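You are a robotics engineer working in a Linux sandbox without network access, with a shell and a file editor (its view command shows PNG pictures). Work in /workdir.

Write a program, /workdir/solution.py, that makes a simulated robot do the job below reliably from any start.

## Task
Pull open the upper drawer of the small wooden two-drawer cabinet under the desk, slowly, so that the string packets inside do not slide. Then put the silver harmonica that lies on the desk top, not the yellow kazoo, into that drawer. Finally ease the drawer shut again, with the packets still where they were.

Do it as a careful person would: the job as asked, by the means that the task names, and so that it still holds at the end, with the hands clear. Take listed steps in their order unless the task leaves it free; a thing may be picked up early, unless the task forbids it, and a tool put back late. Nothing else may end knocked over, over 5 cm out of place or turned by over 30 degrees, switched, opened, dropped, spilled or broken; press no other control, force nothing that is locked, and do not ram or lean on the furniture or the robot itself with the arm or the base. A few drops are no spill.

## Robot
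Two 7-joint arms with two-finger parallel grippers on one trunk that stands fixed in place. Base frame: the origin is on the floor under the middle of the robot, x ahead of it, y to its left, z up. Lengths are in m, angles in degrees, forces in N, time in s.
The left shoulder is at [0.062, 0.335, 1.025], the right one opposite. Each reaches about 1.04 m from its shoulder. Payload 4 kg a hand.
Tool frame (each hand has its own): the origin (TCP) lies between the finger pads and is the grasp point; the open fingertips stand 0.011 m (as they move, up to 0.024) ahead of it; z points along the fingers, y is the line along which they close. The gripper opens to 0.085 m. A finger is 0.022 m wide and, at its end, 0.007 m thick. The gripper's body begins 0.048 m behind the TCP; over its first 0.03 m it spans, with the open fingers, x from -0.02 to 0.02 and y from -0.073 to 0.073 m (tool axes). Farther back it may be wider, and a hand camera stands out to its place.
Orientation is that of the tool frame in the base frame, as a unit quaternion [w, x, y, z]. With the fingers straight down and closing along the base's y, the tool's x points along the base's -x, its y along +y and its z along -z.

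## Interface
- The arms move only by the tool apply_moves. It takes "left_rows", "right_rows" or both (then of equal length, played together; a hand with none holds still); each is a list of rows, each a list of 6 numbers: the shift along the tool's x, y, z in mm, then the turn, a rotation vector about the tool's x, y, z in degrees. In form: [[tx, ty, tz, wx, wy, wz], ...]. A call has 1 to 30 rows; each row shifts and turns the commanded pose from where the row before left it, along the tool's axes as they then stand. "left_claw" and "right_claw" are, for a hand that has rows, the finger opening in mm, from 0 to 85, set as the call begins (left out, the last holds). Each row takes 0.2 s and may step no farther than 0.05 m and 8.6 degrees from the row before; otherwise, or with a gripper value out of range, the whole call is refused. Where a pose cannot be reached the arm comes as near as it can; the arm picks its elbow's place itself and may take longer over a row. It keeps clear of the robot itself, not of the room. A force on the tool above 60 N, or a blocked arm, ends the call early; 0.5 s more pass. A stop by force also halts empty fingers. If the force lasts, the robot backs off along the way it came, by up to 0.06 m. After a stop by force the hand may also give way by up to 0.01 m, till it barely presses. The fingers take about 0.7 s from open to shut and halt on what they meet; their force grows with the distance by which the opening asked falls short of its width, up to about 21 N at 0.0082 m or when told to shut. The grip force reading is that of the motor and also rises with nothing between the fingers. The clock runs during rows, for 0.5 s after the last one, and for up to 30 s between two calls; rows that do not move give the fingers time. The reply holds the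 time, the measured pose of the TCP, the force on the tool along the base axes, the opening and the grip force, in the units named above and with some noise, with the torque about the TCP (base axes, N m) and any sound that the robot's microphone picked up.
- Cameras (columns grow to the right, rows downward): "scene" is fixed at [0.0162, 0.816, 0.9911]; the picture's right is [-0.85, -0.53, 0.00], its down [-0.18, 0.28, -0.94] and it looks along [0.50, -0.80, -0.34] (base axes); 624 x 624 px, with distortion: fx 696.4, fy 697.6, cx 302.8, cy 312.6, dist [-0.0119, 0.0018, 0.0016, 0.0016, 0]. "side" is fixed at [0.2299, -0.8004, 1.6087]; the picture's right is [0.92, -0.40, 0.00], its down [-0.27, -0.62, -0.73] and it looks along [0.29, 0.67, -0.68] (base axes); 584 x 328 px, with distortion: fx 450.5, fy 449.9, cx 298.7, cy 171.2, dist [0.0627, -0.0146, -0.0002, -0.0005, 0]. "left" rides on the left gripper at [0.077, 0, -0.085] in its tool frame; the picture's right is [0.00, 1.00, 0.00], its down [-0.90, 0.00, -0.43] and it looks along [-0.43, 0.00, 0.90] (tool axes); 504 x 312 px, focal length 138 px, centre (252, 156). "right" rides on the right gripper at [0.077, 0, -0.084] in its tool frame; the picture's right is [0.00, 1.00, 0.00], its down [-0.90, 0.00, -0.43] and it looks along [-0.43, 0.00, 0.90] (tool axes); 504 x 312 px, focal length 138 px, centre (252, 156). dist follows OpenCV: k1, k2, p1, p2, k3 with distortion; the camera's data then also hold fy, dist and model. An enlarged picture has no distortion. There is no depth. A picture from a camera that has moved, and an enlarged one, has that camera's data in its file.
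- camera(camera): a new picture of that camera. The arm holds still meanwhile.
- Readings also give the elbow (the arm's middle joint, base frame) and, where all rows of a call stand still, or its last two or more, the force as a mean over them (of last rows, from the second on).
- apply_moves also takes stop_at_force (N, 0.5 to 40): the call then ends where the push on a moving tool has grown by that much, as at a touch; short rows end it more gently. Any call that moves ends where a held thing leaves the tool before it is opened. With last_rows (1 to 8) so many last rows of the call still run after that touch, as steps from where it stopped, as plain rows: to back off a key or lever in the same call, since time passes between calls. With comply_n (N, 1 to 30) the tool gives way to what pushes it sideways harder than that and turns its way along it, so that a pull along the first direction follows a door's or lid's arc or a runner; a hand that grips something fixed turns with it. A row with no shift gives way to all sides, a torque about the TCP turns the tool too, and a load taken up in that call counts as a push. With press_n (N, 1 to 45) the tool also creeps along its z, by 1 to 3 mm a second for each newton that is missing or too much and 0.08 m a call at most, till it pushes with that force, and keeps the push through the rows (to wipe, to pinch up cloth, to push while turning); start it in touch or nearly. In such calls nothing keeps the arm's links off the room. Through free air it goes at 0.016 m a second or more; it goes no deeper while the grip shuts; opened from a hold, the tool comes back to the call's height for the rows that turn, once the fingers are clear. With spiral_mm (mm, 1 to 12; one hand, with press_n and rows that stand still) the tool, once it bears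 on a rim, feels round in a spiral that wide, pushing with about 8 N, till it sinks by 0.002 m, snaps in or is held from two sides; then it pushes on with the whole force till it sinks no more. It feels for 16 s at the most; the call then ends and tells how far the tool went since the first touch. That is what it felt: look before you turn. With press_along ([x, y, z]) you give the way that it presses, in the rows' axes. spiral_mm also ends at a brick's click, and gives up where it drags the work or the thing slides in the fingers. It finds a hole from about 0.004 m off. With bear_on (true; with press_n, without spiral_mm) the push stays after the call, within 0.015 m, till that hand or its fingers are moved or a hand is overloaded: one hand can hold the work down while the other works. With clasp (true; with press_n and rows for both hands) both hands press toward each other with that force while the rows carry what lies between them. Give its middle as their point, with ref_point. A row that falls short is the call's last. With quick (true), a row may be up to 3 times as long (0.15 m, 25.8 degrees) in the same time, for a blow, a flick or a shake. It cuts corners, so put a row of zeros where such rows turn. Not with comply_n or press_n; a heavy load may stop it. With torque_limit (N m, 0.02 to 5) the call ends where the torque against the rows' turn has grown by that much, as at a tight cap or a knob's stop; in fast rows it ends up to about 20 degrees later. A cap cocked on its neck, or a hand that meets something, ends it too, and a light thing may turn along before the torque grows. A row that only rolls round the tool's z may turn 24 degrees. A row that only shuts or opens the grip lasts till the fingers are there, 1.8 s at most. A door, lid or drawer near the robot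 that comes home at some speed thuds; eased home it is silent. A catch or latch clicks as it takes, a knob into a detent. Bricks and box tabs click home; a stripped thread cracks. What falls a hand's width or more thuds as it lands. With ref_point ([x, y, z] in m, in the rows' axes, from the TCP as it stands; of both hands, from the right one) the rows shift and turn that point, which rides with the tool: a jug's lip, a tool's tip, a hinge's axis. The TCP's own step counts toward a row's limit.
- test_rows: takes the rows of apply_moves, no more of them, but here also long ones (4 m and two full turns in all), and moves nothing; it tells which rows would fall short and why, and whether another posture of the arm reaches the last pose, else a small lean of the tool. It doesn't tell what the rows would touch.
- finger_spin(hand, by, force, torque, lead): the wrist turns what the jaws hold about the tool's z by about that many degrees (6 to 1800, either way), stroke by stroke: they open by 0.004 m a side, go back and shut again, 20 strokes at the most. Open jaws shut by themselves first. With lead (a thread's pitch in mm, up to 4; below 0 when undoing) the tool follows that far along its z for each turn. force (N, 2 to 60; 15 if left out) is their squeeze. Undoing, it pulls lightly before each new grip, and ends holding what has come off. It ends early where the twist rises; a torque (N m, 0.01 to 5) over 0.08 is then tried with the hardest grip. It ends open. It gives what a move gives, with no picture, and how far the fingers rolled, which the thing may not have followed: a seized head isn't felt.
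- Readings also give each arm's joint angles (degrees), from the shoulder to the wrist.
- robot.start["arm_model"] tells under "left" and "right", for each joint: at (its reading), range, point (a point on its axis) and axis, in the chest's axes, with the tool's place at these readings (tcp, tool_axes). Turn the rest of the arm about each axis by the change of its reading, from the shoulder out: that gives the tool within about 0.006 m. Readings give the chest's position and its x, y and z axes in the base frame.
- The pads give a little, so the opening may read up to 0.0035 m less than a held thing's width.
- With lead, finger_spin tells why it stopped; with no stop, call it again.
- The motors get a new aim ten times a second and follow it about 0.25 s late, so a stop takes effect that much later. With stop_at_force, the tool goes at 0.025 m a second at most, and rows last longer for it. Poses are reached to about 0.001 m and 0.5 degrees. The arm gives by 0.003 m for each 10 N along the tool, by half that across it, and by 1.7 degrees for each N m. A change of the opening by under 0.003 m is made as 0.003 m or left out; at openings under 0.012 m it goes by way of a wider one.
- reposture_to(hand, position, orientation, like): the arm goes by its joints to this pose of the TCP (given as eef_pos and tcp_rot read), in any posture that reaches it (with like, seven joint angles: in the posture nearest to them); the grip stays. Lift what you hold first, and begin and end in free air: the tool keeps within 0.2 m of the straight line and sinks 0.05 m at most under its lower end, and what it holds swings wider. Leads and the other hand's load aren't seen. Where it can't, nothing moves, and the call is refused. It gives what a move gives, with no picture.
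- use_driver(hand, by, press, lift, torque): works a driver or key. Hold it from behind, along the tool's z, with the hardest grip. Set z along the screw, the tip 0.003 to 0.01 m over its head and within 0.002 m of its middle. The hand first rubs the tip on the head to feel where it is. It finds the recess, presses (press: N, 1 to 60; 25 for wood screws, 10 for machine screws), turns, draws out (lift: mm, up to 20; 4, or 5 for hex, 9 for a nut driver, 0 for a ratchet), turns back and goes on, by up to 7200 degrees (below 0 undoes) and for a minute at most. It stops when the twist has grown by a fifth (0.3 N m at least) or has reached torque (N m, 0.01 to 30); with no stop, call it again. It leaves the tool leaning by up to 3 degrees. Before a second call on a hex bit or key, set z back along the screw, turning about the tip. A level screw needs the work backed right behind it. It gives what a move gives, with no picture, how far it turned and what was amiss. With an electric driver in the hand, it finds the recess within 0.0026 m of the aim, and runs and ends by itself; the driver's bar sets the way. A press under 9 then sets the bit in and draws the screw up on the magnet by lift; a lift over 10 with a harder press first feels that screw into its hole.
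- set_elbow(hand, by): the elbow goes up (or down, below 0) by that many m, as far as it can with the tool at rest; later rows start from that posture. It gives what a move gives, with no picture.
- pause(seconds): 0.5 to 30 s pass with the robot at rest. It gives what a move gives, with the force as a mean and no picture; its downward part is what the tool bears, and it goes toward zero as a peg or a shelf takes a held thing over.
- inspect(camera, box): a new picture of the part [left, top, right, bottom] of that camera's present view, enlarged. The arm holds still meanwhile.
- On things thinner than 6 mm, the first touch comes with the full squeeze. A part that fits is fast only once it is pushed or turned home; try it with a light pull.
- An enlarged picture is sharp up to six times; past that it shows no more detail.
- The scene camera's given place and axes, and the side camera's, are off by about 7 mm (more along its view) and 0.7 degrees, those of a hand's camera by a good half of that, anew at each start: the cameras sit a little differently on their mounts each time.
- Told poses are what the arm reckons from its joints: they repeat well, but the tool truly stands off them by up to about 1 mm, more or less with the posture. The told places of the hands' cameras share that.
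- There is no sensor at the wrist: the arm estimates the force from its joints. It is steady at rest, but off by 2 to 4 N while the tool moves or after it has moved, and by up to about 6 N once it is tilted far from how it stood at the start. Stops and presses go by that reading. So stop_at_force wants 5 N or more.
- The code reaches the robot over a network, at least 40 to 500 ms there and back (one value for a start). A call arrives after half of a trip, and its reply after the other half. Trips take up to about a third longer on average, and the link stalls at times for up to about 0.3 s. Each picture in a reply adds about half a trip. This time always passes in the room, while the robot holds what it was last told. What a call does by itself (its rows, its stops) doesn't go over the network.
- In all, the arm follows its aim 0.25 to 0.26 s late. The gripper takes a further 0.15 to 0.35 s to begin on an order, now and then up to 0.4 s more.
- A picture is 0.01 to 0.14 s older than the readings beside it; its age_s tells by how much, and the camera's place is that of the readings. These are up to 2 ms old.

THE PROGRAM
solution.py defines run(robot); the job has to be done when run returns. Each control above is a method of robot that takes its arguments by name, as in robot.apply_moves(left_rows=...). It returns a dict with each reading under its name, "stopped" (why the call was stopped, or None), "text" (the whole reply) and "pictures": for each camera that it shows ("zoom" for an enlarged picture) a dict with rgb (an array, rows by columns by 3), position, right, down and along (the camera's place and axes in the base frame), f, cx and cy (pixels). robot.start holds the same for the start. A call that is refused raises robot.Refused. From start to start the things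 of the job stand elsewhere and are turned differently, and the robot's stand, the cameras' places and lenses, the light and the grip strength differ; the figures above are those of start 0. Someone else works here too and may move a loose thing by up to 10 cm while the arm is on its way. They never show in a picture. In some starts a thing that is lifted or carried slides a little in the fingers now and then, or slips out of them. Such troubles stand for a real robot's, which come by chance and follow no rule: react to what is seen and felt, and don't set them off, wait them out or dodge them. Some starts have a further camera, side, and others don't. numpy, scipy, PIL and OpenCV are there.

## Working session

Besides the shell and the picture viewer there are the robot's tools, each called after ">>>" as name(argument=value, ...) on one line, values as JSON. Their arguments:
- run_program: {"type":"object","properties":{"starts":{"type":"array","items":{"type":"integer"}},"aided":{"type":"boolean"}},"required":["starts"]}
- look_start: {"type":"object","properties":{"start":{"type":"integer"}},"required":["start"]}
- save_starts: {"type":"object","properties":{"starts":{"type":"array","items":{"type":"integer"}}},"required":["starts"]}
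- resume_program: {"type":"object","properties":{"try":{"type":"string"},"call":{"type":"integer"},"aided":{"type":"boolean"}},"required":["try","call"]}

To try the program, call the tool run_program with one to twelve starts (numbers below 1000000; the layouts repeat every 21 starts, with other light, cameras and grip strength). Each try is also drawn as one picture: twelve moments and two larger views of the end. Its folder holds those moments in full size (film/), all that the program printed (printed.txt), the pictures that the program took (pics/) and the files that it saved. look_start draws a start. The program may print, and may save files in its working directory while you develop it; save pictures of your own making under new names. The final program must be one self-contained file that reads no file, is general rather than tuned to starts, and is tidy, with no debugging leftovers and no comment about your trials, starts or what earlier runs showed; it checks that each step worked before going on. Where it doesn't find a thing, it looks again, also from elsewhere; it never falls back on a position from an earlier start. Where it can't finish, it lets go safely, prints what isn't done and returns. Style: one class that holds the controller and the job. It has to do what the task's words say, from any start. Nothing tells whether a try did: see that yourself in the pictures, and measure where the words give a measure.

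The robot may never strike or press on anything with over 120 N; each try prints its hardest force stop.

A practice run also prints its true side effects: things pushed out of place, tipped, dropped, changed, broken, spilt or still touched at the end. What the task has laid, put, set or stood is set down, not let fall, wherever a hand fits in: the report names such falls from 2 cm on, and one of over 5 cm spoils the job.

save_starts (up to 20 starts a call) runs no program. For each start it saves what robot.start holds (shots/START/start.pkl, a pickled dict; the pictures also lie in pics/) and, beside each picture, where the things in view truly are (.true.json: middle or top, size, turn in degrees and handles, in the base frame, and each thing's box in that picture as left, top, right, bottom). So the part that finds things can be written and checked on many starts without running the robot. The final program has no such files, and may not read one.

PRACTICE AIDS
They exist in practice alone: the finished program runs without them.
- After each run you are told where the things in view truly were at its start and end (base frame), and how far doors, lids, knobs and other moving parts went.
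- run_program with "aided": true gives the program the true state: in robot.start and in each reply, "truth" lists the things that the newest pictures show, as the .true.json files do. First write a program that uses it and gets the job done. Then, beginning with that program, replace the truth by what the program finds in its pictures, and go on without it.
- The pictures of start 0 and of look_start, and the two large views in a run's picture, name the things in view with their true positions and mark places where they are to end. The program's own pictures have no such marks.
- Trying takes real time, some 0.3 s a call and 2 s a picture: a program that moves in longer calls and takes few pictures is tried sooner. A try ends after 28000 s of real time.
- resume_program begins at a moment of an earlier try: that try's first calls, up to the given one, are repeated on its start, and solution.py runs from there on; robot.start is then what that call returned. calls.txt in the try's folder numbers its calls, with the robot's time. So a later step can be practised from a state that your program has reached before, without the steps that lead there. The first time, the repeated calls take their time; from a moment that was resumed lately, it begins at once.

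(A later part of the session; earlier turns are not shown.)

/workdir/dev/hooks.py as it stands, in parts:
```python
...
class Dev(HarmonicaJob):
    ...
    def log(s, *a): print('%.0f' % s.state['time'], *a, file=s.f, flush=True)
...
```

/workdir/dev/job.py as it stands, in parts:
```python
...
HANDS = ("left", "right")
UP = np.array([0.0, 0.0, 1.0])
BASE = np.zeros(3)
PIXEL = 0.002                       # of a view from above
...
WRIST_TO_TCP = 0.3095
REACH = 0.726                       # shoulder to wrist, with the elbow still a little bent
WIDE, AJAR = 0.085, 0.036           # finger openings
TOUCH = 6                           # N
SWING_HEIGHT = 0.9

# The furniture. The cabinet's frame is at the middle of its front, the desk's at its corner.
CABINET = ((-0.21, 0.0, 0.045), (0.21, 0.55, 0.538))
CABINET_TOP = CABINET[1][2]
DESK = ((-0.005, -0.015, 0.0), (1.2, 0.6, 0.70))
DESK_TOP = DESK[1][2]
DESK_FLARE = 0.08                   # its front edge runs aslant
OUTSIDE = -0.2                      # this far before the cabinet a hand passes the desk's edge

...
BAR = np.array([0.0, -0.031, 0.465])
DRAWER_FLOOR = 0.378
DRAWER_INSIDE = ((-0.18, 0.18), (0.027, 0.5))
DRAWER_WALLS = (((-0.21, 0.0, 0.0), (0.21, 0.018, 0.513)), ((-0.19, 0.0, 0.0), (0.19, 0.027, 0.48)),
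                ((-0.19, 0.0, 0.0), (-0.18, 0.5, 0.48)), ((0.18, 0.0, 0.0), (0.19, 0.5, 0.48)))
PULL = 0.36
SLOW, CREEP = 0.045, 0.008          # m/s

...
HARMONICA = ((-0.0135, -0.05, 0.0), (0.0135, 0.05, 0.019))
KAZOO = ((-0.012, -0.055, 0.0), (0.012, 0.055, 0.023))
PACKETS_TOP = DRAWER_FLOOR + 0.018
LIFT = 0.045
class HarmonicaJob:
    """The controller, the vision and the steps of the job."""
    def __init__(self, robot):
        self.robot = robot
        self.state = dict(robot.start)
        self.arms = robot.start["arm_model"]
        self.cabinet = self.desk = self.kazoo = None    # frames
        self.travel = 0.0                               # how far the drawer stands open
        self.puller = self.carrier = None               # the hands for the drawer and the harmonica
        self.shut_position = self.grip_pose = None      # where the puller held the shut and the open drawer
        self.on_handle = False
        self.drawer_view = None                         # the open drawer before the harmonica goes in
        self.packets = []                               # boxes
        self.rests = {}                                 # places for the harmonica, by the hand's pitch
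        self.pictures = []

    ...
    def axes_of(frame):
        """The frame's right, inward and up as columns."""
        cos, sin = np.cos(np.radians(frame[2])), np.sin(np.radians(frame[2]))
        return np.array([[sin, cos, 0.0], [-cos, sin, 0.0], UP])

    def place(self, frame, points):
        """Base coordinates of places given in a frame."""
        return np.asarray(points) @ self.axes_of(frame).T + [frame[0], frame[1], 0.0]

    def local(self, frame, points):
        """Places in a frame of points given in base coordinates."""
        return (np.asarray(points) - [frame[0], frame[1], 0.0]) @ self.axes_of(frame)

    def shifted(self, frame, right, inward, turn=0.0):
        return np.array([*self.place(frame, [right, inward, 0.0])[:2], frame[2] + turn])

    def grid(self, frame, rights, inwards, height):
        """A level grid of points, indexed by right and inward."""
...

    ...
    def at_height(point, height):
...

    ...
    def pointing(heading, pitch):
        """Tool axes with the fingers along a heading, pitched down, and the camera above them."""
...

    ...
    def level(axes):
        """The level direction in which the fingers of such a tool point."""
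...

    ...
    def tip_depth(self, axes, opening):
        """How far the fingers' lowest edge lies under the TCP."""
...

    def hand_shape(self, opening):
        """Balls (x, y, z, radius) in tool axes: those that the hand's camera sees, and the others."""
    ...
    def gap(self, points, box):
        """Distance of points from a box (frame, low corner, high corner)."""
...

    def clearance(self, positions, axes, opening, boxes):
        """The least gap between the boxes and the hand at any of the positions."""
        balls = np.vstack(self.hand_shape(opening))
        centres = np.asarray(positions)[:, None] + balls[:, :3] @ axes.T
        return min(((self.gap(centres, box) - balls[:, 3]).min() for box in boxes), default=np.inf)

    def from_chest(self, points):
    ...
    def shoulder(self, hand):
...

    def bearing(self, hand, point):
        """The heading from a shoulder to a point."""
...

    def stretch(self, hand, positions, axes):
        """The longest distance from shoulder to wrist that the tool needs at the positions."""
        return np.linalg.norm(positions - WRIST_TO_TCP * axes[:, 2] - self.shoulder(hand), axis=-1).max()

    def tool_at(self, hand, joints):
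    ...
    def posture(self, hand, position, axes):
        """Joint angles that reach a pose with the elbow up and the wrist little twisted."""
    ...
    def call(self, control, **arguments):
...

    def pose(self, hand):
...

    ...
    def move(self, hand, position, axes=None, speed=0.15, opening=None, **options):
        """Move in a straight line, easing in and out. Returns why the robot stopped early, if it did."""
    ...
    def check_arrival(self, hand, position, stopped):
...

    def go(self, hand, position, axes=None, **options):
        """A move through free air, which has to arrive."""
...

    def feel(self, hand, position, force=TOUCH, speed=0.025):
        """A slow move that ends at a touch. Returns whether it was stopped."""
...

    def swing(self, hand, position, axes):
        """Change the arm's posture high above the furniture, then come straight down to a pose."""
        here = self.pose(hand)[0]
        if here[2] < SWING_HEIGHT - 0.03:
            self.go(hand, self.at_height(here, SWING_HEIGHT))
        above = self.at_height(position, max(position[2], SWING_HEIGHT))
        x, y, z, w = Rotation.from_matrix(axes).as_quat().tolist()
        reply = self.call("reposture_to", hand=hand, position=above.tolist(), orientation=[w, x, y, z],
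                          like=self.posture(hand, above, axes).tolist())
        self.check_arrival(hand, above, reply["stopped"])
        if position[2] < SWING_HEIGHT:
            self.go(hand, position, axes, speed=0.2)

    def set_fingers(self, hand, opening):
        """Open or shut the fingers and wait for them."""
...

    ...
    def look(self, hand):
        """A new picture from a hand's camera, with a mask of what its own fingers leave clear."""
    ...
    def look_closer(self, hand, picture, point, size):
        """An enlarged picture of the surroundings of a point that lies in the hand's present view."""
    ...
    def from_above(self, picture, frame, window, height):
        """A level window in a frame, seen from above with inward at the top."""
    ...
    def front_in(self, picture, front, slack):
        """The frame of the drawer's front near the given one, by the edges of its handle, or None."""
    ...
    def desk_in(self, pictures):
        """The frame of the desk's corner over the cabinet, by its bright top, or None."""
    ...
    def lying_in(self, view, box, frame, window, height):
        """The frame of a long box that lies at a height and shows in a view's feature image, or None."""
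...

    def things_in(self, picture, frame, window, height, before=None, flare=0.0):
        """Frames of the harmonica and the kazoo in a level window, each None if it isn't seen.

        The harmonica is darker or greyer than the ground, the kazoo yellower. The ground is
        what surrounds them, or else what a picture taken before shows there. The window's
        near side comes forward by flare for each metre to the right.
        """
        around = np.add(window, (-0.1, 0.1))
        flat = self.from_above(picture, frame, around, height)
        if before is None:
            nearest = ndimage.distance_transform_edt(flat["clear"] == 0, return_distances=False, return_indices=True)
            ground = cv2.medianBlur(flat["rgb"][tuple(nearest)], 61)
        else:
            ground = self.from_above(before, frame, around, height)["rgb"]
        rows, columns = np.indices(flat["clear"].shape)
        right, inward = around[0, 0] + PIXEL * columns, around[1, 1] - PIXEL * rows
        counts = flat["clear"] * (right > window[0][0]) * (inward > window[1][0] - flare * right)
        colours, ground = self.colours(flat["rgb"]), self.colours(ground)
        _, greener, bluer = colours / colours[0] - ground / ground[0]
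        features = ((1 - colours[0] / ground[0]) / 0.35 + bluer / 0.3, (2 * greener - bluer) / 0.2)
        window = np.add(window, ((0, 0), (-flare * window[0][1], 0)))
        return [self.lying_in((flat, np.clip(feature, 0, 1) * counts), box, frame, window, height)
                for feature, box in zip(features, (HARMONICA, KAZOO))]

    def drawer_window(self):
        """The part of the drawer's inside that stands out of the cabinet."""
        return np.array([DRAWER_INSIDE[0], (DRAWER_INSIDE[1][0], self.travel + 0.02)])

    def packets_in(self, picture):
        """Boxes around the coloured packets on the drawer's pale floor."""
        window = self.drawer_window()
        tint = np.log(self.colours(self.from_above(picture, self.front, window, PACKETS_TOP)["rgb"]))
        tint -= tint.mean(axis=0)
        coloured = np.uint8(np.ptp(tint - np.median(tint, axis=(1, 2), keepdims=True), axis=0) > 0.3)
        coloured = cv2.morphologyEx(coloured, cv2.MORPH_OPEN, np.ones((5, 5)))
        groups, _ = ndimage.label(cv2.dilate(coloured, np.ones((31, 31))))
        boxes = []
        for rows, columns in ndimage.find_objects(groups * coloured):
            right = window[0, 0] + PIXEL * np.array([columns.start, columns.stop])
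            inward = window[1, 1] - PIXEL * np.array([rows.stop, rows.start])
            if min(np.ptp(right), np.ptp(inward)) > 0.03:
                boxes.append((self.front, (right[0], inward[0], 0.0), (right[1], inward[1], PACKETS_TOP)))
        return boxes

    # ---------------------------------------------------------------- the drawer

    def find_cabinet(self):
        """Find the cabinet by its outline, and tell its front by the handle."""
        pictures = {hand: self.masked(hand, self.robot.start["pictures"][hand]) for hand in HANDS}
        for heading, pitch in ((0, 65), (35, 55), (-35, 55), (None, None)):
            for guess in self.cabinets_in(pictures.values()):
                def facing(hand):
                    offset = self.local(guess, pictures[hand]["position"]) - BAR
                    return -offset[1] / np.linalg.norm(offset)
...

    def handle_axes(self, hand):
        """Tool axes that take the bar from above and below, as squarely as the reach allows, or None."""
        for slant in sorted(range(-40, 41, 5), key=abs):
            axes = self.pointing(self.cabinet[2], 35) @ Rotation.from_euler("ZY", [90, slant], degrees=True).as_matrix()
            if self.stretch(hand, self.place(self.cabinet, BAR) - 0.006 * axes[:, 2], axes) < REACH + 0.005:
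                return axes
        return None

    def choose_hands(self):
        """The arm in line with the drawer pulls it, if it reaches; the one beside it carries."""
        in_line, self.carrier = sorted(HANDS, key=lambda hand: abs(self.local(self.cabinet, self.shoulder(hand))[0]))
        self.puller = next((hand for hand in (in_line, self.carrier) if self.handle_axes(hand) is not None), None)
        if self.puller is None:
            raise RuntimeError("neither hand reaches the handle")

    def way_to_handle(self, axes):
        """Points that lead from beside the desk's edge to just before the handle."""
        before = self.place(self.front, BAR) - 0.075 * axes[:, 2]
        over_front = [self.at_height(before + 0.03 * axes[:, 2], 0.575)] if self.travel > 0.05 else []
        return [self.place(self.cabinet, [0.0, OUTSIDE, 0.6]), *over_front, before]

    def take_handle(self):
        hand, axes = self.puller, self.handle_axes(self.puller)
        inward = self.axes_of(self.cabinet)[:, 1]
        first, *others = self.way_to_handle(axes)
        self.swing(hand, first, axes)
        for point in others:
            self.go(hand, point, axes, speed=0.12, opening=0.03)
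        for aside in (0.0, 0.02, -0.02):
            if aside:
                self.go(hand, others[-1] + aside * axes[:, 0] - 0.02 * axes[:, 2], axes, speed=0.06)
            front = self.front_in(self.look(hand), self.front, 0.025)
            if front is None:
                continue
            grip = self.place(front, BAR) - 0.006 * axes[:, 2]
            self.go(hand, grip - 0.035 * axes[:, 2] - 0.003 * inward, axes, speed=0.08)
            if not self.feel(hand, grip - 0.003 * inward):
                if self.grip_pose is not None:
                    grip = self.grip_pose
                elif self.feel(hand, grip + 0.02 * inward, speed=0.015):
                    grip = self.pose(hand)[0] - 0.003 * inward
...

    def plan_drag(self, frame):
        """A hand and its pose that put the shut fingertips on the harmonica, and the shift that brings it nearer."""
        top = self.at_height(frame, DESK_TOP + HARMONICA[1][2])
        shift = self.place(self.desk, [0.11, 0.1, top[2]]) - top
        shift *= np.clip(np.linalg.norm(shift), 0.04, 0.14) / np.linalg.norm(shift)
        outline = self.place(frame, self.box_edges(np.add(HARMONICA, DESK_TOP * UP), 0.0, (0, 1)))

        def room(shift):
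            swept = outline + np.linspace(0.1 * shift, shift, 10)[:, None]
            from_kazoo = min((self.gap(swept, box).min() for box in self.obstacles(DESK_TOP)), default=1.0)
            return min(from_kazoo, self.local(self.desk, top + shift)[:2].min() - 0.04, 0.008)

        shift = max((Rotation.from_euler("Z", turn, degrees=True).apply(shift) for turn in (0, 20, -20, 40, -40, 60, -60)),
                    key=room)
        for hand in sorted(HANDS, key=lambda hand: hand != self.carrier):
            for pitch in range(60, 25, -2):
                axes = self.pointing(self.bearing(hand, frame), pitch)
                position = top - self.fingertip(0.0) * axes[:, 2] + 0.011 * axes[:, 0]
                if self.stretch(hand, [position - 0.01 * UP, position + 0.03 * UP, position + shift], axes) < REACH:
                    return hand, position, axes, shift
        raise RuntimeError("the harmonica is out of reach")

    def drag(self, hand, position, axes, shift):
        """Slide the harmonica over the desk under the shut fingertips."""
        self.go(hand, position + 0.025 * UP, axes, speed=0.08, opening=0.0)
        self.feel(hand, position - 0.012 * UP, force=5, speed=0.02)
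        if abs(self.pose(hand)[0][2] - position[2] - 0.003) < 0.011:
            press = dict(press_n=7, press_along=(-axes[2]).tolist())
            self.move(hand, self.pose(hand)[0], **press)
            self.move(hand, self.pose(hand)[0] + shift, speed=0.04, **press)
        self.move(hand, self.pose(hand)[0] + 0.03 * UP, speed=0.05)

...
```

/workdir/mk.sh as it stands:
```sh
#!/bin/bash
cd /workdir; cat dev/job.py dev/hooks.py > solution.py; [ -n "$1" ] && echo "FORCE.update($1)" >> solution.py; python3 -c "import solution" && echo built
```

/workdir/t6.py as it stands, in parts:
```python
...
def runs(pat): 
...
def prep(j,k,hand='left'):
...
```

```bash
cd /workdir && cat > ed1.py <<'E'
import re
s=open('dev/job.py').read()
a=s.index("    # ---------------------------------------------------------------- the drawer\n")
b=s.index("    def handle_axes(self, hand):")
find_cabinet=s[a:b]
head=s[:a]
tail='''    def handle_axes(self, hand):
        """Tool axes that take the bar from above and below, leaning a little to the arm's side, or None."""
        lean = 0.4 * (self.bearing(hand, self.place(self.cabinet, BAR - [0, PULL / 2, 0])) - self.cabinet[2])
        for slant in sorted(range(-40, 41, 5), key=lambda slant: abs(slant - SIGN * lean)):
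            axes = self.pointing(self.cabinet[2], 35) @ Rotation.from_euler("ZY", [90, slant], degrees=True).as_matrix()
            if self.stretch(hand, self.place(self.cabinet, BAR) - BITE * axes[:, 2], axes) < REACH + 0.005:
                return axes
        return None

    def choose_hands(self):
        """The arm in line with the drawer pulls it, if it reaches; the one beside it carries."""
        in_line, self.carrier = sorted(HANDS, key=lambda hand: abs(self.local(self.cabinet, self.shoulder(hand))[0]))
        self.puller = next((hand for hand in (in_line, self.carrier) if self.handle_axes(hand) is not None), None)
        if self.puller is None:
            raise RuntimeError("neither hand reaches the handle")
        self.pulling_axes = self.handle_axes(self.puller)

    def way_to_handle(self):
        """Points that lead from beside the desk's edge to just before the handle."""
        ahead = self.pulling_axes[:, 2]
        before = self.place(self.front, BAR) - 0.075 * ahead
        over_front = [self.at_height(before + 0.03 * ahead, 0.575)] if self.travel > 0.05 else []
        return [self.place(self.cabinet, [0.0, OUTSIDE, 0.6]), *over_front, before]

    def take_handle(self):
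        """Grip the bar: sight it from close by, slide the fingers around it and feel for the drawer's front."""
        hand, axes = self.puller, self.pulling_axes
        inward = self.axes_of(self.cabinet)[:, 1]
        first, *others = self.way_to_handle()
        self.swing(hand, first, axes)
        for point in others:
            self.go(hand, point, axes, speed=0.12, opening=AJAR)
        for aside in (0.0, 0.02, -0.02):
            if aside:
                self.go(hand, others[-1] + aside * axes[:, 0] - 0.01 * axes[:, 2], axes, speed=0.06)
            front = self.front_in(self.look(hand), self.front, 0.025)
            if front is None:
                continue
            grip = self.place(front, BAR) - BITE * axes[:, 2]
            self.go(hand, grip - 0.04 * axes[:, 2], axes, speed=0.08)
            self.feel(hand, grip)
            if np.linalg.norm(self.pose(hand)[0] - grip) < 0.012:
                self.feel(hand, grip + 0.02 * inward, speed=0.015)
                self.move(hand, self.pose(hand)[0] - 0.003 * inward, axes, speed=0.02)
                self.set_fingers(hand, 0.0)
                if self.holds_bar():
                    self.on_handle = True
                    self.shut_position = self.pose(hand)[0] + self.travel * inward
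                    return
                self.set_fingers(hand, AJAR)
            self.go(hand, self.pose(hand)[0] - 0.05 * axes[:, 2], speed=0.05)
        raise RuntimeError("the handle could not be gripped")

    def holds_bar(self):
        return 0.005 < self.opening(self.puller) < 0.014

    def slide_drawer(self, travel, **options):
        """Move the hand that holds the handle along the runners, and keep track of the drawer."""
        inward = self.axes_of(self.cabinet)[:, 1]
        stopped = self.move(self.puller, self.pose(self.puller)[0] + (self.travel - travel) * inward, **options)
        self.travel = (self.shut_position - self.pose(self.puller)[0]) @ inward
        if not self.holds_bar():
            raise RuntimeError("the handle slipped from the fingers")
        return stopped

    def release_handle(self):
        """Let go of the handle and take the hand out to beside the desk's edge."""
        hand = self.puller
        self.set_fingers(hand, AJAR)
        self.on_handle = False
        position, axes = self.pose(hand)
        self.move(hand, position - 0.045 * axes[:, 2], speed=0.05, stop_at_force=12)
        for point in self.way_to_handle()[-2::-1]:
            self.go(hand, point, speed=0.1)

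    def open_drawer(self):
        self.find_cabinet()
        self.choose_hands()
        self.park(next(hand for hand in HANDS if hand != self.puller))
        self.take_handle()
        self.slide_drawer(0.025, speed=2 * CREEP, stop_at_force=20)
        if self.travel < 0.012:
            raise RuntimeError("the drawer does not give to a light pull")
        for _ in range(3):
            if self.travel < PULL - 0.02:
                self.slide_drawer(PULL, speed=SLOW, comply_n=8)
        if self.travel < PULL - 0.05:
            raise RuntimeError(f"the drawer came out by only {self.travel:.2f} m")
        # The hand's way along the runners tells the cabinet's place better than a picture does.
        x, y, _ = self.shut_position - self.pose(self.puller)[0]
        bar = self.shut_position + BITE * self.pulling_axes[:, 2]
        self.cabinet = self.shifted((bar[0], bar[1], np.degrees(np.arctan2(y, x))), -BAR[0], -BAR[1])

    def shut_drawer(self):
        if not self.on_handle:
            self.take_handle()
        for _ in range(3):
            if self.travel > 0.035:
                self.slide_drawer(0.025, speed=SLOW, comply_n=8)
        for _ in range(3):
            if self.travel < 0.035 and self.slide_drawer(-0.012, speed=CREEP, stop_at_force=12) and self.travel < 0.004:
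                break
        self.release_handle()
        front = self.front_in(self.look(self.puller), self.cabinet, 0.05)
        if self.travel > 0.01 or (front is not None and self.local(self.cabinet, front * [1, 1, 0])[1] < -0.015):
            raise RuntimeError("the drawer still stands ajar")

    # ---------------------------------------------------------------- looking about

    def across(self, pitch):
        """Tool axes with which the carrier points across the drawer."""
        side = np.sign(self.local(self.cabinet, self.shoulder(self.carrier))[0])
        return self.pointing(self.cabinet[2] + 90 * side, pitch)

    def look_into_drawer(self):
        """An enlarged picture of the open drawer, always from the same place above it."""
        hand, axes = self.carrier, self.across(65)
        position = self.place(self.cabinet, [0.0, OUTSIDE, CARRY_HEIGHT]) - 0.12 * self.level(axes)
        self.fly(hand, position, axes, opening=WIDE)
        return self.look_closer(hand, self.look(hand), self.place(self.front, [0.0, 0.2, DRAWER_FLOOR]), 0.46)

    def look_over_desk(self, right, inward):
        """A picture from the carrier of the desk around a place in the cabinet's frame."""
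        target = self.place(self.cabinet, [right, inward, SWING_HEIGHT])
        axes = self.pointing(self.bearing(self.carrier, target), 48)
        position = target - 0.22 * self.level(axes)
        while self.stretch(self.carrier, position, axes) > REACH - 0.03:
            position -= 0.02 * self.level(axes)
        self.fly(self.carrier, position, axes, opening=WIDE)
        return self.look(self.carrier)

    def survey(self):
        """See where the packets lie in the drawer, and where the desk's corner is."""
        axes = self.across(65)
        self.swing(self.carrier, self.place(self.cabinet, [0.0, OUTSIDE, SWING_HEIGHT]) - 0.12 * self.level(axes), axes)
        self.drawer_view = self.look_into_drawer()
        self.packets = self.packets_in(self.drawer_view)
        for target in DESK_VIEWS:
            self.pictures.append(self.look_over_desk(*target))
            self.desk = self.desk_in(self.pictures)
            if self.desk is not None:
                return
        raise RuntimeError("the desk's corner was not found")

    def sight_on_desk(self, hand, picture):
        """The harmonica's frame if the hand's present picture and its enlargement show it on the desk."""
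        frame = self.harmonica_on_desk(picture, DESK_WINDOW)
        if frame is None:
            return None
        centre = self.at_height(frame, DESK_TOP)
        closer = self.look_closer(hand, picture, centre, 0.3)
        around = self.local(self.desk, centre)[:2, None]
        self.kazoo = self.kazoo_in(closer, around + (-0.16, 0.16))
        return self.harmonica_on_desk(closer, around + (-0.03, 0.03))

    def search_desk(self):
        """The harmonica's frame and the desk's height, looked for from here, then from elsewhere."""
        frame = self.sight_on_desk(self.carrier, self.look(self.carrier))
        for target in DESK_VIEWS:
            if frame is None:
                frame = self.sight_on_desk(self.carrier, self.look_over_desk(*target))
        return None if frame is None else (frame, DESK_TOP)

    def search_drawer(self):
        """The harmonica's frame in the drawer and the height of what it lies on, or None."""
        picture = self.look_into_drawer()
        self.packets_now = self.packets_in(picture)
        frame = self.harmonica_in_drawer(picture)
        if frame is None:
            return None
        on_packets = any(self.gap(self.at_height(frame, DRAWER_FLOOR), box) == 0 for box in self.packets)
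        return frame, PACKETS_TOP if on_packets else DRAWER_FLOOR

    # ---------------------------------------------------------------- planning for the harmonica

    def obstacles(self, height):
        """Boxes that the hand keeps off while it works at a height. Overhangs reach down to the floor."""
        if height == DESK_TOP:
            return [] if self.kazoo is None else [(self.kazoo, KAZOO[0], np.add(KAZOO[1], DESK_TOP * UP))]
        boxes = [(self.desk, *DESK), (self.cabinet, *CABINET), *((self.front, *wall) for wall in DRAWER_WALLS)]
        if self.on_handle:
            boxes.append((self.front, *PULLING_ARM))
        return boxes + (self.packets if height == DRAWER_FLOOR else [])

    def gripping_position(self, centre, axes, height):
        """Where the TCP is when the fingers hold a harmonica that lies at a height."""
        return self.at_height(centre - 0.008 * axes[:, 2], height + 0.003 + self.tip_depth(axes, 0.027))

    def entry(self, position, axes, height):
        """Where the hand waits, in the open, before it goes to a grip."""
        if height == DESK_TOP:
            return position + 0.06 * UP - 0.07 * self.level(axes)
        return self.at_height(position, CARRY_HEIGHT)

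    def plan_grip(self, frame, height):
        """The squarest grip across the harmonica that is in reach and clear, or None."""
        boxes = self.obstacles(height)
        choices = itertools.product(range(42, 91, 4), range(-36, 37, 4), (0, 180))
        for pitch, skew, flip in sorted(choices, key=lambda choice: abs(choice[0] - 54) / 12 + abs(choice[1]) / 10):
            heading = frame[2] + skew + flip
            if np.cos(np.radians(heading - self.bearing(self.carrier, frame))) < -0.1:
                continue
            axes = self.pointing(heading, pitch)
            position = self.gripping_position(frame, axes, height)
            way = np.vstack([np.linspace(position, position + LIFT * UP, 4),
                             np.linspace(position + LIFT * UP, self.entry(position, axes, height), 6)])
            if self.stretch(self.carrier, way, axes).max() > REACH:
                continue
            for spare in (0.04, 0.022):
                opening = min(0.027 + 0.0005 * abs(skew) + spare, WIDE)
                if self.clearance(way, axes, np.vstack(self.hand_shape(opening)), boxes).min() > 0.004:
                    return position, axes, opening, pitch
        return None

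    def plan_rest(self, pitch):
        """Poses that lay the harmonica in the drawer, each with the height that may lie under it.

        The first is the roomiest on the free floor, if there is one. The last is in the
        middle of the drawer, on whatever lies there.
        """
        boxes = self.obstacles(DRAWER_FLOOR)
        across = self.across(pitch)
        held = np.outer(np.linspace(-0.032, 0.048, 5), self.level(across)) - (self.tip_depth(across, 0.027) - 0.011) * UP
        balls = np.vstack([*self.hand_shape(AJAR), np.c_[held @ across, np.full(len(held), 0.0135)]])

        def poses(rights, inwards, turn):
            axes = Rotation.from_euler("Z", turn, degrees=True).as_matrix() @ across
            height = self.gripping_position(BASE, axes, DRAWER_FLOOR)[2]
            return self.grid(self.front, np.atleast_1d(rights), np.atleast_1d(inwards), height).reshape(-1, 3), axes

        def merit(rights, inwards, turn):
            positions, axes = poses(rights, inwards, turn)
            room = np.minimum(self.clearance(positions, axes, balls, boxes), REACH - self.stretch(self.carrier, positions, axes))
            off_middle = np.linalg.norm(self.local(self.front, positions)[:, :2] - (0.0, 0.2), axis=1)
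            return np.minimum(room, 0.025) - 0.01 * off_middle - 2e-5 * abs(turn)

        rights, inwards = np.arange(-0.15, 0.16, 0.02), np.arange(0.06, self.travel, 0.02)
        guesses = []
        for turn in range(-135, 136, 15):
            merits = merit(rights, inwards, turn)
            i, j = divmod(merits.argmax(), len(inwards))
            guesses.append((merits.max(), rights[i], inwards[j], turn))
        best = min((optimize.minimize(lambda free: -merit(*free)[0], guess, method="Nelder-Mead", options=dict(
            initial_simplex=np.vstack([guess, guess + np.diag([0.01, 0.01, 8.0])]), xatol=0.5, fatol=1e-4))
            for _, *guess in sorted(guesses)[-6:]), key=lambda fit: fit.fun)
        middle = self.local(self.front, self.place(self.cabinet, [0.0, OUTSIDE + 0.02, 0.0]) + 0.02 * self.level(across))
        places = [(best.x, 0.0)] if -best.fun > 0.003 else []
        places.append(((*middle[:2], 0.0), PACKETS_TOP - DRAWER_FLOOR))
        return [(poses(*free)[0][0], poses(*free)[1], under) for free, under in places]

'''
a2=s.index("    def plan_drag(self, frame):"); b2=s.index("    def drag(self, hand, position, axes, shift):")
tail+=s[a2:b2].replace("position + shift], axes) < REACH","position + shift], axes).max() < REACH")
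tail+='''    # ---------------------------------------------------------------- handling the harmonica

    def drag(self, hand, position, axes, shift):
        """Slide the harmonica over the desk under the shut fingertips."""
        self.go(hand, position + 0.025 * UP, axes, speed=0.08, opening=0.0)
        self.feel(hand, position - 0.012 * UP, force=5, speed=0.02)
        if abs(self.pose(hand)[0][2] - position[2] - 0.003) < 0.011:
            press = dict(press_n=7, press_along=(-axes[2]).tolist())
            self.move(hand, self.pose(hand)[0], **press)
            self.move(hand, self.pose(hand)[0] + shift, speed=0.04, **press)

    def bring_nearer(self, frame):
        """Drag the harmonica to where the carrier can grip it, once a close look confirms its place."""
        hand, position, axes, _ = self.plan_drag(frame)
        view = self.entry(position, axes, DESK_TOP)
        if hand == self.carrier:
            self.fly(hand, view, axes, opening=WIDE)
        else:
            if self.on_handle:
                self.release_handle()
            self.park(self.carrier)
            self.swing(hand, view, axes)
            self.set_fingers(hand, WIDE)
        frame = self.sight_on_desk(hand, self.look(hand))
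        if frame is not None:
            plan = self.plan_drag(frame)
            if plan[0] == hand:
                self.drag(*plan)
                self.withdraw(hand)
        if hand != self.carrier:
            self.park(hand)

    def withdraw(self, hand):
        """Go straight up out of the drawer, or from the desk to where the camera sees the place it left."""
        position, axes = self.pose(hand)
        in_drawer = position[2] < DESK_TOP
        if position[2] < DESK_TOP + LIFT:
            self.go(hand, position + LIFT * UP, speed=0.05)
        if in_drawer:
            self.go(hand, self.at_height(position, CARRY_HEIGHT))
        else:
            self.go(hand, self.at_height(position - 0.07 * self.level(axes), DESK_TOP + 0.09), speed=0.1, opening=WIDE)

    def squeeze(self):
        """Shut the carrier's fingers. Returns whether they hold the harmonica."""
        self.set_fingers(self.carrier, 0.0)
        self.holding = 0.014 < self.opening(self.carrier) < 0.033
        return self.holding

    def grip(self, position, axes, opening):
        """Go down around the harmonica and shut the fingers. Returns whether they hold it."""
        hand = self.carrier
        self.go(hand, position + (LIFT if position[2] > DESK_TOP else OVER_WALLS) * UP, axes, speed=0.1, opening=opening)
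        if self.feel(hand, position):
            if self.pose(hand)[0][2] > position[2] + 0.006:
                return False
            self.move(hand, self.pose(hand)[0] + 0.003 * UP, speed=0.02)
        if not self.squeeze():
            self.set_fingers(hand, opening)
        return self.holding

    def carry(self, position, axes=None, speed=0.12):
        """Move with the harmonica. Returns whether the fingers still hold it."""
        stopped = self.move(self.carrier, position, axes, speed=speed)
        if (stopped or self.opening(self.carrier) < 0.014) and not self.squeeze():
            return False
        self.check_arrival(self.carrier, position, stopped)
        return True

    def lift(self):
        """Raise the harmonica and take it to the open, over the desk as long as possible."""
        position, axes = self.pose(self.carrier)
        if not self.carry(position + LIFT * UP, speed=0.05):
            return False
        if position[2] < DESK_TOP:
            return self.carry(self.at_height(position, CARRY_HEIGHT))
        corner = self.place(self.desk, [0.05, 0.06, CARRY_HEIGHT])
        return self.carry(corner, self.pointing(self.bearing(self.carrier, corner), np.degrees(np.arcsin(-axes[2, 2]))))

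    def lay_down(self, places):
        """Lower the harmonica by feel at the first place that takes it, and let go. Returns whether it lies there."""
        hand = self.carrier
        for position, axes, under in places:
            if not (self.carry(self.at_height(position, CARRY_HEIGHT), axes) and self.carry(position + OVER_WALLS * UP)):
                return False
            for force in (TOUCH, TOUCH, 10):
                self.feel(hand, position - 0.006 * UP, force=force)
                if not self.squeeze():
                    return False
                if self.pose(hand)[0][2] < position[2] + under + 0.01:
                    self.set_fingers(hand, AJAR)
                    self.holding = False
                    return True
            if not self.lift():
                return False
        raise RuntimeError("no place in the drawer takes the harmonica")

    def park(self, hand):
        """Hold a hand up before its shoulder, out of the other's way."""
        position = self.at_height(self.shoulder(hand) + [0.45, 0.0, 0.0], SWING_HEIGHT + 0.05)
        self.swing(hand, position, self.pointing(0, 65))

    def transfer(self):
        """Bring the harmonica into the drawer, starting afresh wherever it is moved to or slips."""
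        hand = self.carrier
        found, sighted = self.search_desk(), None
        for _ in range(40):
            if found is None:
                raise RuntimeError("the harmonica was not found")
            frame, height = found
            plan = self.plan_grip(frame, height)
            if plan is None:
                if height != DESK_TOP:
                    return
                self.bring_nearer(frame)
                found, sighted = self.search_desk() or self.search_drawer(), None
                continue
            position, axes, opening, pitch = plan
            entry = self.entry(position, axes, height)
            if height == DESK_TOP and (sighted is None or np.linalg.norm((frame - sighted)[:2]) > 0.02):
                self.fly(hand, entry, axes, opening=WIDE)
                found, sighted = self.search_desk(), frame
                continue
            if np.linalg.norm(entry - self.pose(hand)[0]) > 0.03:
                self.fly(hand, entry, axes)
            laid = self.grip(position, axes, opening) and self.lift() and self.lay_down(self.plan_rest(pitch))
            in_drawer = self.pose(hand)[0][2] < DESK_TOP
            self.withdraw(hand)
            if in_drawer:
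                found = self.search_drawer() or self.search_desk()
            else:
                found = self.search_desk() or self.search_drawer()
            sighted = None
            if laid and (found is None or found[1] != DESK_TOP):
                return
        raise RuntimeError("the harmonica could not be held")

    def put_harmonica_in(self):
        if self.puller == self.carrier:
            self.release_handle()
        self.survey()
        self.transfer()
        self.park(self.carrier)

    # ---------------------------------------------------------------- the job

    def let_go(self):
        """Set down what is held on whatever lies below, and take the hands off."""
        if self.holding:
            position = self.pose(self.carrier)[0]
            self.feel(self.carrier, self.at_height(position, DRAWER_FLOOR))
            self.set_fingers(self.carrier, AJAR)
            self.move(self.carrier, position + LIFT * UP, speed=0.05, stop_at_force=12)
        if self.on_handle:
            position, axes = self.pose(self.puller)
            self.set_fingers(self.puller, AJAR)
            self.move(self.puller, position - 0.045 * axes[:, 2], speed=0.05, stop_at_force=12)

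    def work(self):
        steps = [("open the drawer", self.open_drawer),
                 ("put the harmonica in it", self.put_harmonica_in),
                 ("shut the drawer", self.shut_drawer)]
        for done, (_, step) in enumerate(steps):
            try:
                step()
            except (RuntimeError, self.robot.Refused) as trouble:
                print(f"Not done: {', '.join(name for name, _ in steps[done:])} ({trouble}).")
                self.let_go()
                return
        print("Done: the harmonica lies in the drawer and the drawer is shut.")


def run(robot):
    HarmonicaJob(robot).work()
'''
s=head+find_cabinet+tail
def rep(x,y):
    global s
    assert s.count(x)==1,(x,s.count(x)); s=s.replace(x,y)
rep('''    def clearance(self, positions, axes, opening, boxes):
        """The least gap between the boxes and the hand at any of the positions."""
        balls = np.vstack(self.hand_shape(opening))
        centres = np.asarray(positions)[:, None] + balls[:, :3] @ axes.T
        return min(((self.gap(centres, box) - balls[:, 3]).min() for box in boxes), default=np.inf)
''','''    def clearance(self, positions, axes, balls, boxes):
        """For each position of the tool, the least gap between its balls and the boxes."""
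        centres = positions[:, None] + balls[:, :3] @ axes.T
        gaps = [(self.gap(centres, box) - balls[:, 3]).min(axis=1) for box in boxes]
        return np.min([np.ones(len(positions)), *gaps], axis=0)
''')
rep('''        """The longest distance from shoulder to wrist that the tool needs at the positions."""
        return np.linalg.norm(positions - WRIST_TO_TCP * axes[:, 2] - self.shoulder(hand), axis=-1).max()
''','''        """The distance from shoulder to wrist that the tool needs at each position."""
        return np.linalg.norm(positions - WRIST_TO_TCP * axes[:, 2] - self.shoulder(hand), axis=-1)
''')
rep('''        reply = self.call("reposture_to", hand=hand, position=above.tolist(), orientation=[w, x, y, z],
                          like=self.posture(hand, above, axes).tolist())
        self.check_arrival(hand, above, reply["stopped"])
        if position[2] < SWING_HEIGHT:
            self.go(hand, position, axes, speed=0.2)
''','''        try:
            stopped = self.call("reposture_to", hand=hand, position=above.tolist(), orientation=[w, x, y, z],
                                like=self.posture(hand, above, axes).tolist())["stopped"]
        except self.robot.Refused:
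            stopped = self.move(hand, above, axes)
        self.check_arrival(hand, above, stopped)
        if position[2] < SWING_HEIGHT:
            self.go(hand, position, axes, speed=0.2)

    def fly(self, hand, position, axes, opening=None):
        """Move above the furniture: in a straight line if the arm's posture allows, else by a swing."""
        self.move(hand, position, axes, speed=0.2, opening=opening)
        reached, reached_axes = self.pose(hand)
        if np.linalg.norm(reached - position) > 0.01 or np.abs(reached_axes - axes).max() > 0.05:
            self.swing(hand, position, axes)
''')
rep('''SWING_HEIGHT = 0.9
''','''SWING_HEIGHT = 0.9
SIGN = 1
''')
rep('''OUTSIDE = -0.2 ''','''DESK_WINDOW = ((0.0, 0.65), (-0.05, 0.5))
DESK_VIEWS = ((0.2, 0.03), (0.4, 0.0), (0.15, 0.25))
CARRY_HEIGHT = DESK_TOP + 0.075
OUTSIDE = -0.2 ''')
rep('''CABINET_TOP = CABINET[1][2]
''','')
rep('''DRAWER_FLOOR = 0.378
''','''BITE = 0.006                        # how far the bar lies ahead of the TCP
PULLING_ARM = ((-0.15, -0.5, 0.0), (0.15, -0.03, 1.0))
DRAWER_FLOOR = 0.378
''')
rep('''PULL = 0.36
''','''OVER_WALLS = 0.13                   # a hand this much higher than its place in the drawer is clear of it
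PULL = 0.36
''')
rep('''        self.shut_position = self.grip_pose = None      # where the puller held the shut and the open drawer
        self.on_handle = False
''','''        self.pulling_axes = self.shut_position = None   # the puller's pose on the shut drawer
        self.on_handle = self.holding = False
''')
rep('''        self.rests = {}                                 # places for the harmonica, by the hand's pitch
''','')
a=s.index("    def things_in("); b=s.index("    def drawer_window(")
s=s[:a]+'''    def against_desk(self, picture, window):
        """A view from above of a window on the desk, and its colours as multiples of the surrounding wood's."""
        around = np.add(window, (-0.1, 0.1))
        flat = self.from_above(picture, self.desk, around, DESK_TOP)
        nearest = ndimage.distance_transform_edt(flat["clear"] == 0, return_distances=False, return_indices=True)
        colours, wood = self.colours(flat["rgb"]), self.colours(cv2.medianBlur(flat["rgb"][tuple(nearest)], 61))
        rows, columns = np.indices(flat["clear"].shape)
        right, inward = around[0, 0] + PIXEL * columns, around[1, 1] - PIXEL * rows
        return flat, np.where(flat["clear"] * (right > 0) * (inward > -DESK_FLARE * right), colours, wood), wood

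    def harmonica_on_desk(self, picture, window):
        """The frame of something of the harmonica's shape that is darker or greyer than the desk, or None."""
        flat, colours, wood = self.against_desk(picture, window)
        bluer = colours[2] / colours[0] - wood[2] / wood[0]
        feature = np.clip((1 - colours[0] / wood[0]) / 0.35 + bluer / 0.3, 0, 1)
        return self.lying_in((flat, feature), HARMONICA, self.desk, window, DESK_TOP)

    def kazoo_in(self, picture, window):
        """The frame of something of the kazoo's shape that is yellower than the desk, or None."""
        flat, colours, wood = self.against_desk(picture, window)
        _, greener, bluer = colours / colours[0] - wood / wood[0]
        return self.lying_in((flat, np.clip((2 * greener - bluer) / 0.2, 0, 1)), KAZOO, self.desk, window, DESK_TOP)

    def harmonica_in_drawer(self, picture):
        """The frame of something of the harmonica's shape that is new in the drawer, or None."""
        window = self.drawer_window()
        now, before = (self.from_above(view, self.front, window + (-0.06, 0.06), DRAWER_FLOOR)
                       for view in (picture, self.drawer_view))
        change = np.log(self.colours(now["rgb"]) / self.colours(before["rgb"]))
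        change = np.abs(change - np.median(change, axis=(1, 2), keepdims=True)).max(axis=0)
        feature = np.clip(change / 0.4, 0, 1) * now["clear"]
        return self.lying_in((now, feature), HARMONICA, self.front, window, DRAWER_FLOOR)

'''+s[b:]
rep('''            if min(np.ptp(right), np.ptp(inward)) > 0.03:
''','''            if inward[1] > window[1, 1] - 0.045:
                inward[1] = DRAWER_INSIDE[1][1]
            if min(np.ptp(right), np.ptp(inward)) > 0.03:
''')
open('dev/job.py','w').write(s)
E
python3 ed1.py && cat > t11.py <<'E'
from t6 import *
import time
for s,j,K in runs('01[12]_*'):
    c=cab(s%21); tr=[t for t in K[2]['truth'] if 'drawer' in t['name'] and 'top' in t['name']][0]; fr=j.shifted(c,0,-tr['now'])
    p=prep(j,K[3]); j.cabinet=c; j.travel=tr['now']; j.desk=j.shifted(c,.036,-.091); j.choose_hands(); j.on_handle=True
    j.packets=j.packets_in(p)
    t=time.time(); print(s%21,end=': ')
    for pitch in (42,54):
        r=j.plan_rest(pitch); pos,ax,u=r[0]
        print('%d: n%d'%(pitch,len(r)),np.rint(j.local(j.front,pos)[:2]*1000),round(np.degrees(np.arctan2(ax[1,2],ax[0,2]))-45),'room %.0f'%(1e3*j.clearance(pos[None],ax,np.vstack(j.hand_shape(AJAR)),j.obstacles(DRAWER_FLOOR))[0]),end=' ')
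    print('%.1fs'%(time.time()-t), [np.round(j.axes_of(c).T@j.handle_axes(h)[:,2],2) for h in HANDS])
E
python3 t11.py
```

```text
0: 42: n2 [ 13. 130.] -90 room 25 54: n2 [ -4. 137.] -90 room 25 0.7s [array([-0.26,  0.79, -0.55]), array([-0.  ,  0.82, -0.57])]
2: 42: n2 [ 14. 127.] -90 room 25 54: n2 [ -6. 134.] -90 room 26 0.7s [array([-0.26,  0.79, -0.55]), array([-0.  ,  0.82, -0.57])]
3: 42: n2 [ 3. 93.] -114 room 25 54: n2 [ -6. 102.] -110 room 25 0.7s [array([-0.26,  0.79, -0.55]), array([-0.  ,  0.82, -0.57])]
4: 42: n2 [ 18. 139.] -90 room 25 54: n2 [ 10. 147.] -90 room 25 0.7s [array([-0.09,  0.82, -0.57]), array([-0.09,  0.82, -0.57])]
5: 42: n2 [ 3. 73.] -119 room 10 54: n2 [-3. 75.] -121 room 10 0.7s [array([-0.26,  0.79, -0.55]), array([-0.  ,  0.82, -0.57])]
6: 42: n2 [-128.  242.] 29 room 15 54: n2 [-123.  205.] 31 room 18 0.7s [array([-0.09,  0.82, -0.57]), array([-0.09,  0.82, -0.57])]
7: 42: n2 [-33. 310.] -57 room 9 54: n2 [-37. 304.] -64 room 7 0.7s [array([-0.26,  0.79, -0.55]), array([-0.  ,  0.82, -0.57])]
8: 42: n2 [ 2. 96.] -112 room 25 54: n2 [  9. 105.] -107 room 25 0.7s [array([-0.26,  0.79, -0.55]), array([-0.  ,  0.82, -0.57])]
9: 42: n2 [-1. 71.] -119 room 8 54: n2 [12. 72.] -121 room 6 0.7s [array([-0.09,  0.82, -0.57]), array([-0.09,  0.82, -0.57])]
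10: 42: n2 [ 11. 167.] -90 room 25 54: n2 [ -1. 175.] -90 room 25 0.7s [array([ 0.09,  0.82, -0.57]), array([-0.  ,  0.82, -0.57])]
11: 42: n2 [ 11. 105.] -104 room 25 54: n2 [ -2. 116.] -95 room 25 0.8s [array([ 0.09,  0.82, -0.57]), array([-0.09,  0.82, -0.57])]
12: 42: n2 [-5. 82.] -119 room 18 54: n2 [-3. 87.] -121 room 22 0.8s [array([ 0.09,  0.82, -0.57]), array([-0.09,  0.82, -0.57])]
13: 42: n2 [ 11. 167.] -90 room 25 54: n2 [  1. 174.] -90 room 25 0.7s [array([-0.09,  0.82, -0.57]), array([-0.09,  0.82, -0.57])]
14: 42: n2 [29. 83.] -119 room 19 54: n2 [-4. 88.] -121 room 23 0.4s [array([-0.09,  0.82, -0.57]), array([-0.09,  0.82, -0.57])]
15: 42: n2 [ 11. 124.] -90 room 25 54: n2 [-16. 131.] -90 room 25 0.4s [array([-0.09,  0.82, -0.57]), array([-0.09,  0.82, -0.57])]
16: 42: n2 [-132.  241.] 29 room 12 54: n2 [-129.  204.] 31 room 13 0.4s [array([-0.09,  0.82, -0.57]), array([-0.09,  0.82, -0.57])]
17: 42: n2 [ 11. 141.] -90 room 25 54: n2 [  7. 148.] -90 room 25 0.4s [array([-0.09,  0.82, -0.57]), array([-0.09,  0.82, -0.57])]
18: 42: n2 [-9. 81.] -119 room 17 54: n2 [ 6. 86.] -121 room 20 0.6s [array([-0.26,  0.79, -0.55]), array([-0.  ,  0.82, -0.57])]
20: 42: n2 [-20.  80.] -119 room 17 54: n2 [105.  87.] -122 room 21 0.6s [array([-0.09,  0.82, -0.57]), array([-0.09,  0.82, -0.57])]
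```

```bash
cd /workdir && sed -i 's/abs(slant - SIGN \* lean)/abs(slant + lean)/; /^SIGN = 1$/d' dev/job.py && cat > dev/hooks.py <<'E'


# ======== development wrapper (not part of the final program)
import pickle, sys, traceback
FORCE = {}
class Dev(HarmonicaJob):
    def __init__(s, robot):
        super().__init__(robot); s.f = open('log.txt', 'w'); s.kept = []; s.notes = []
    def log(s, *a): print('%.0f' % s.state['time'], *a, file=s.f, flush=True)
    def true(s, name):
        for t in s.state.get('truth') or []:
            if name in t['name']: return t
    def call(s, control, **kw):
        try: o = super().call(control, **kw)
        except s.robot.Refused as e:
            s.log('REFUSED', control, e); s.notes.append('refused'); raise
        if o.get('pictures'):
            s.kept.append(dict(pic=list(o['pictures'].values())[0], truth=o.get('truth'), by=[f.name for f in traceback.extract_stack()[-6:-1]], cam=kw.get('camera'), control=control,
                state={k: v for k, v in s.state.items() if k.startswith(('left_', 'right_', 'time'))}, cabinet=s.cabinet, desk=s.desk, travel=s.travel))
        for line in o['text'].split('\n'):
            if any(w in line.lower() for w in ('thud', 'click', 'sound', 'heard')): s.log('  SOUND', line[:150])
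        return o
    def tell(s, hand, what, position, stopped):
        p, R = s.pose(hand); by = [f.name for f in traceback.extract_stack()[:-2] if f.name not in ('go', 'feel', 'move', 'swing', 'fly', 'carry', 'squeeze')][-1]
        loc = lambda p: np.rint(1000 * (s.local(s.cabinet, p) if s.cabinet is not None else p)).astype(int)
        s.log(hand[0].upper(), by, what, 'at', *loc(p), 'miss %.0f' % (1000 * np.linalg.norm(p - position)), 'F', *np.rint(s.state[hand + '_contact_force']).astype(int),
              'w%.0f' % (1000 * s.opening(hand)), 'q', *np.rint(s.state[hand + '_joint angles']).astype(int), 'e', *(loc(np.array(s.state[hand + '_elbow'])) // 10), ('STOP ' + stopped.split('): ')[-1][:40]) if stopped else '')
    def move(s, hand, position, *a, **k):
        r = super().move(hand, position, *a, **k); s.tell(hand, '', position, r); return r
    def swing(s, hand, position, axes):
        if traceback.extract_stack()[-2].name == 'fly': s.notes.append('flyswing')
        super().swing(hand, position, axes); s.tell(hand, 'swung', position, None)
    def set_fingers(s, hand, opening):
        super().set_fingers(hand, opening); s.tell(hand, 'fingers', s.pose(hand)[0], None)
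    def match(s, views, probes, frame, *a, **k):
        r = super().match(views, probes, frame, *a, **k); st = traceback.extract_stack(); by = st[-2].name; f = r[0][1]; err = ''
        if by == 'lying_in': by = st[-3].name
        t = s.true('harmonica') if 'harmonica' in by else s.true('kazoo') if 'kazoo' in by else s.true('top pedestal') if by in ('front_in', 'cabinets_in') else None
        if t and 'yaw' in t: err = 'err %s %.0f true %s %.0f tilt %s' % (np.rint((f[:2] - t['centre'][:2]) * 1000), (f[2] - t['yaw'] + (0 if 'kazoo' in by else 90)) % 180 - 90, np.rint(s.local(s.cabinet, t['centre']) * 1000), t['yaw'], t.get('tilt'))
        elif t: err = 'err %s %.1f' % (np.rint((s.local(f, t['handles'][0]) - BAR)[:2] * -1000), f[2] - 45)
        s.log(' see', by, 'pic', len(s.kept) - 1, [round(float(x[0]), 2) for x in r], np.rint(s.local(s.cabinet, f * [1, 1, 0])[:2] * 1000) if s.cabinet is not None else '', err); return r
    def plan_grip(s, frame, height):
        r = super().plan_grip(frame, height)
        s.log(' plan', None if r is None else ('pitch', r[3], 'open', round(r[2], 3), 'skew', round((np.degrees(np.arctan2(r[1][1, 2], r[1][0, 2])) - frame[2] + 90) % 180 - 90))); return r
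    def drag(s, hand, *a): s.notes.append('drag ' + hand); return super().drag(hand, *a)
    def grip(s, *a):
        r = super().grip(*a)
        if not r: s.notes.append('nogrip')
        return r
    def squeeze(s):
        was = s.holding; r = super().squeeze()
        if was and not r: s.notes.append('slip@%.2f' % s.pose(s.carrier)[0][2])
        return r
    def choose_hands(s):
        super().choose_hands()
        if FORCE.get('left'): s.puller = 'left'; s.pulling_axes = s.handle_axes('left')
    def plan_drag(s, frame):
        if not FORCE.get('rightdrag'): return super().plan_drag(frame)
        c, s.carrier = s.carrier, 'right'
        try: return super().plan_drag(frame)
        finally: s.carrier = c
    def survey(s):
        super().survey(); s.log(' packets', [np.round(b[1:], 3)[:, :2].ravel() for b in s.packets], 'travel', s.travel, 'cabinet', np.round(s.cabinet, 3))
def run(robot):
    j = Dev(robot)
    try: j.work()
    finally:
        print('t=%.0f' % j.state['time'], j.notes); pickle.dump(j.kept, open('kept.pkl', 'wb'))
E
./mk.sh
```

```text
built
```

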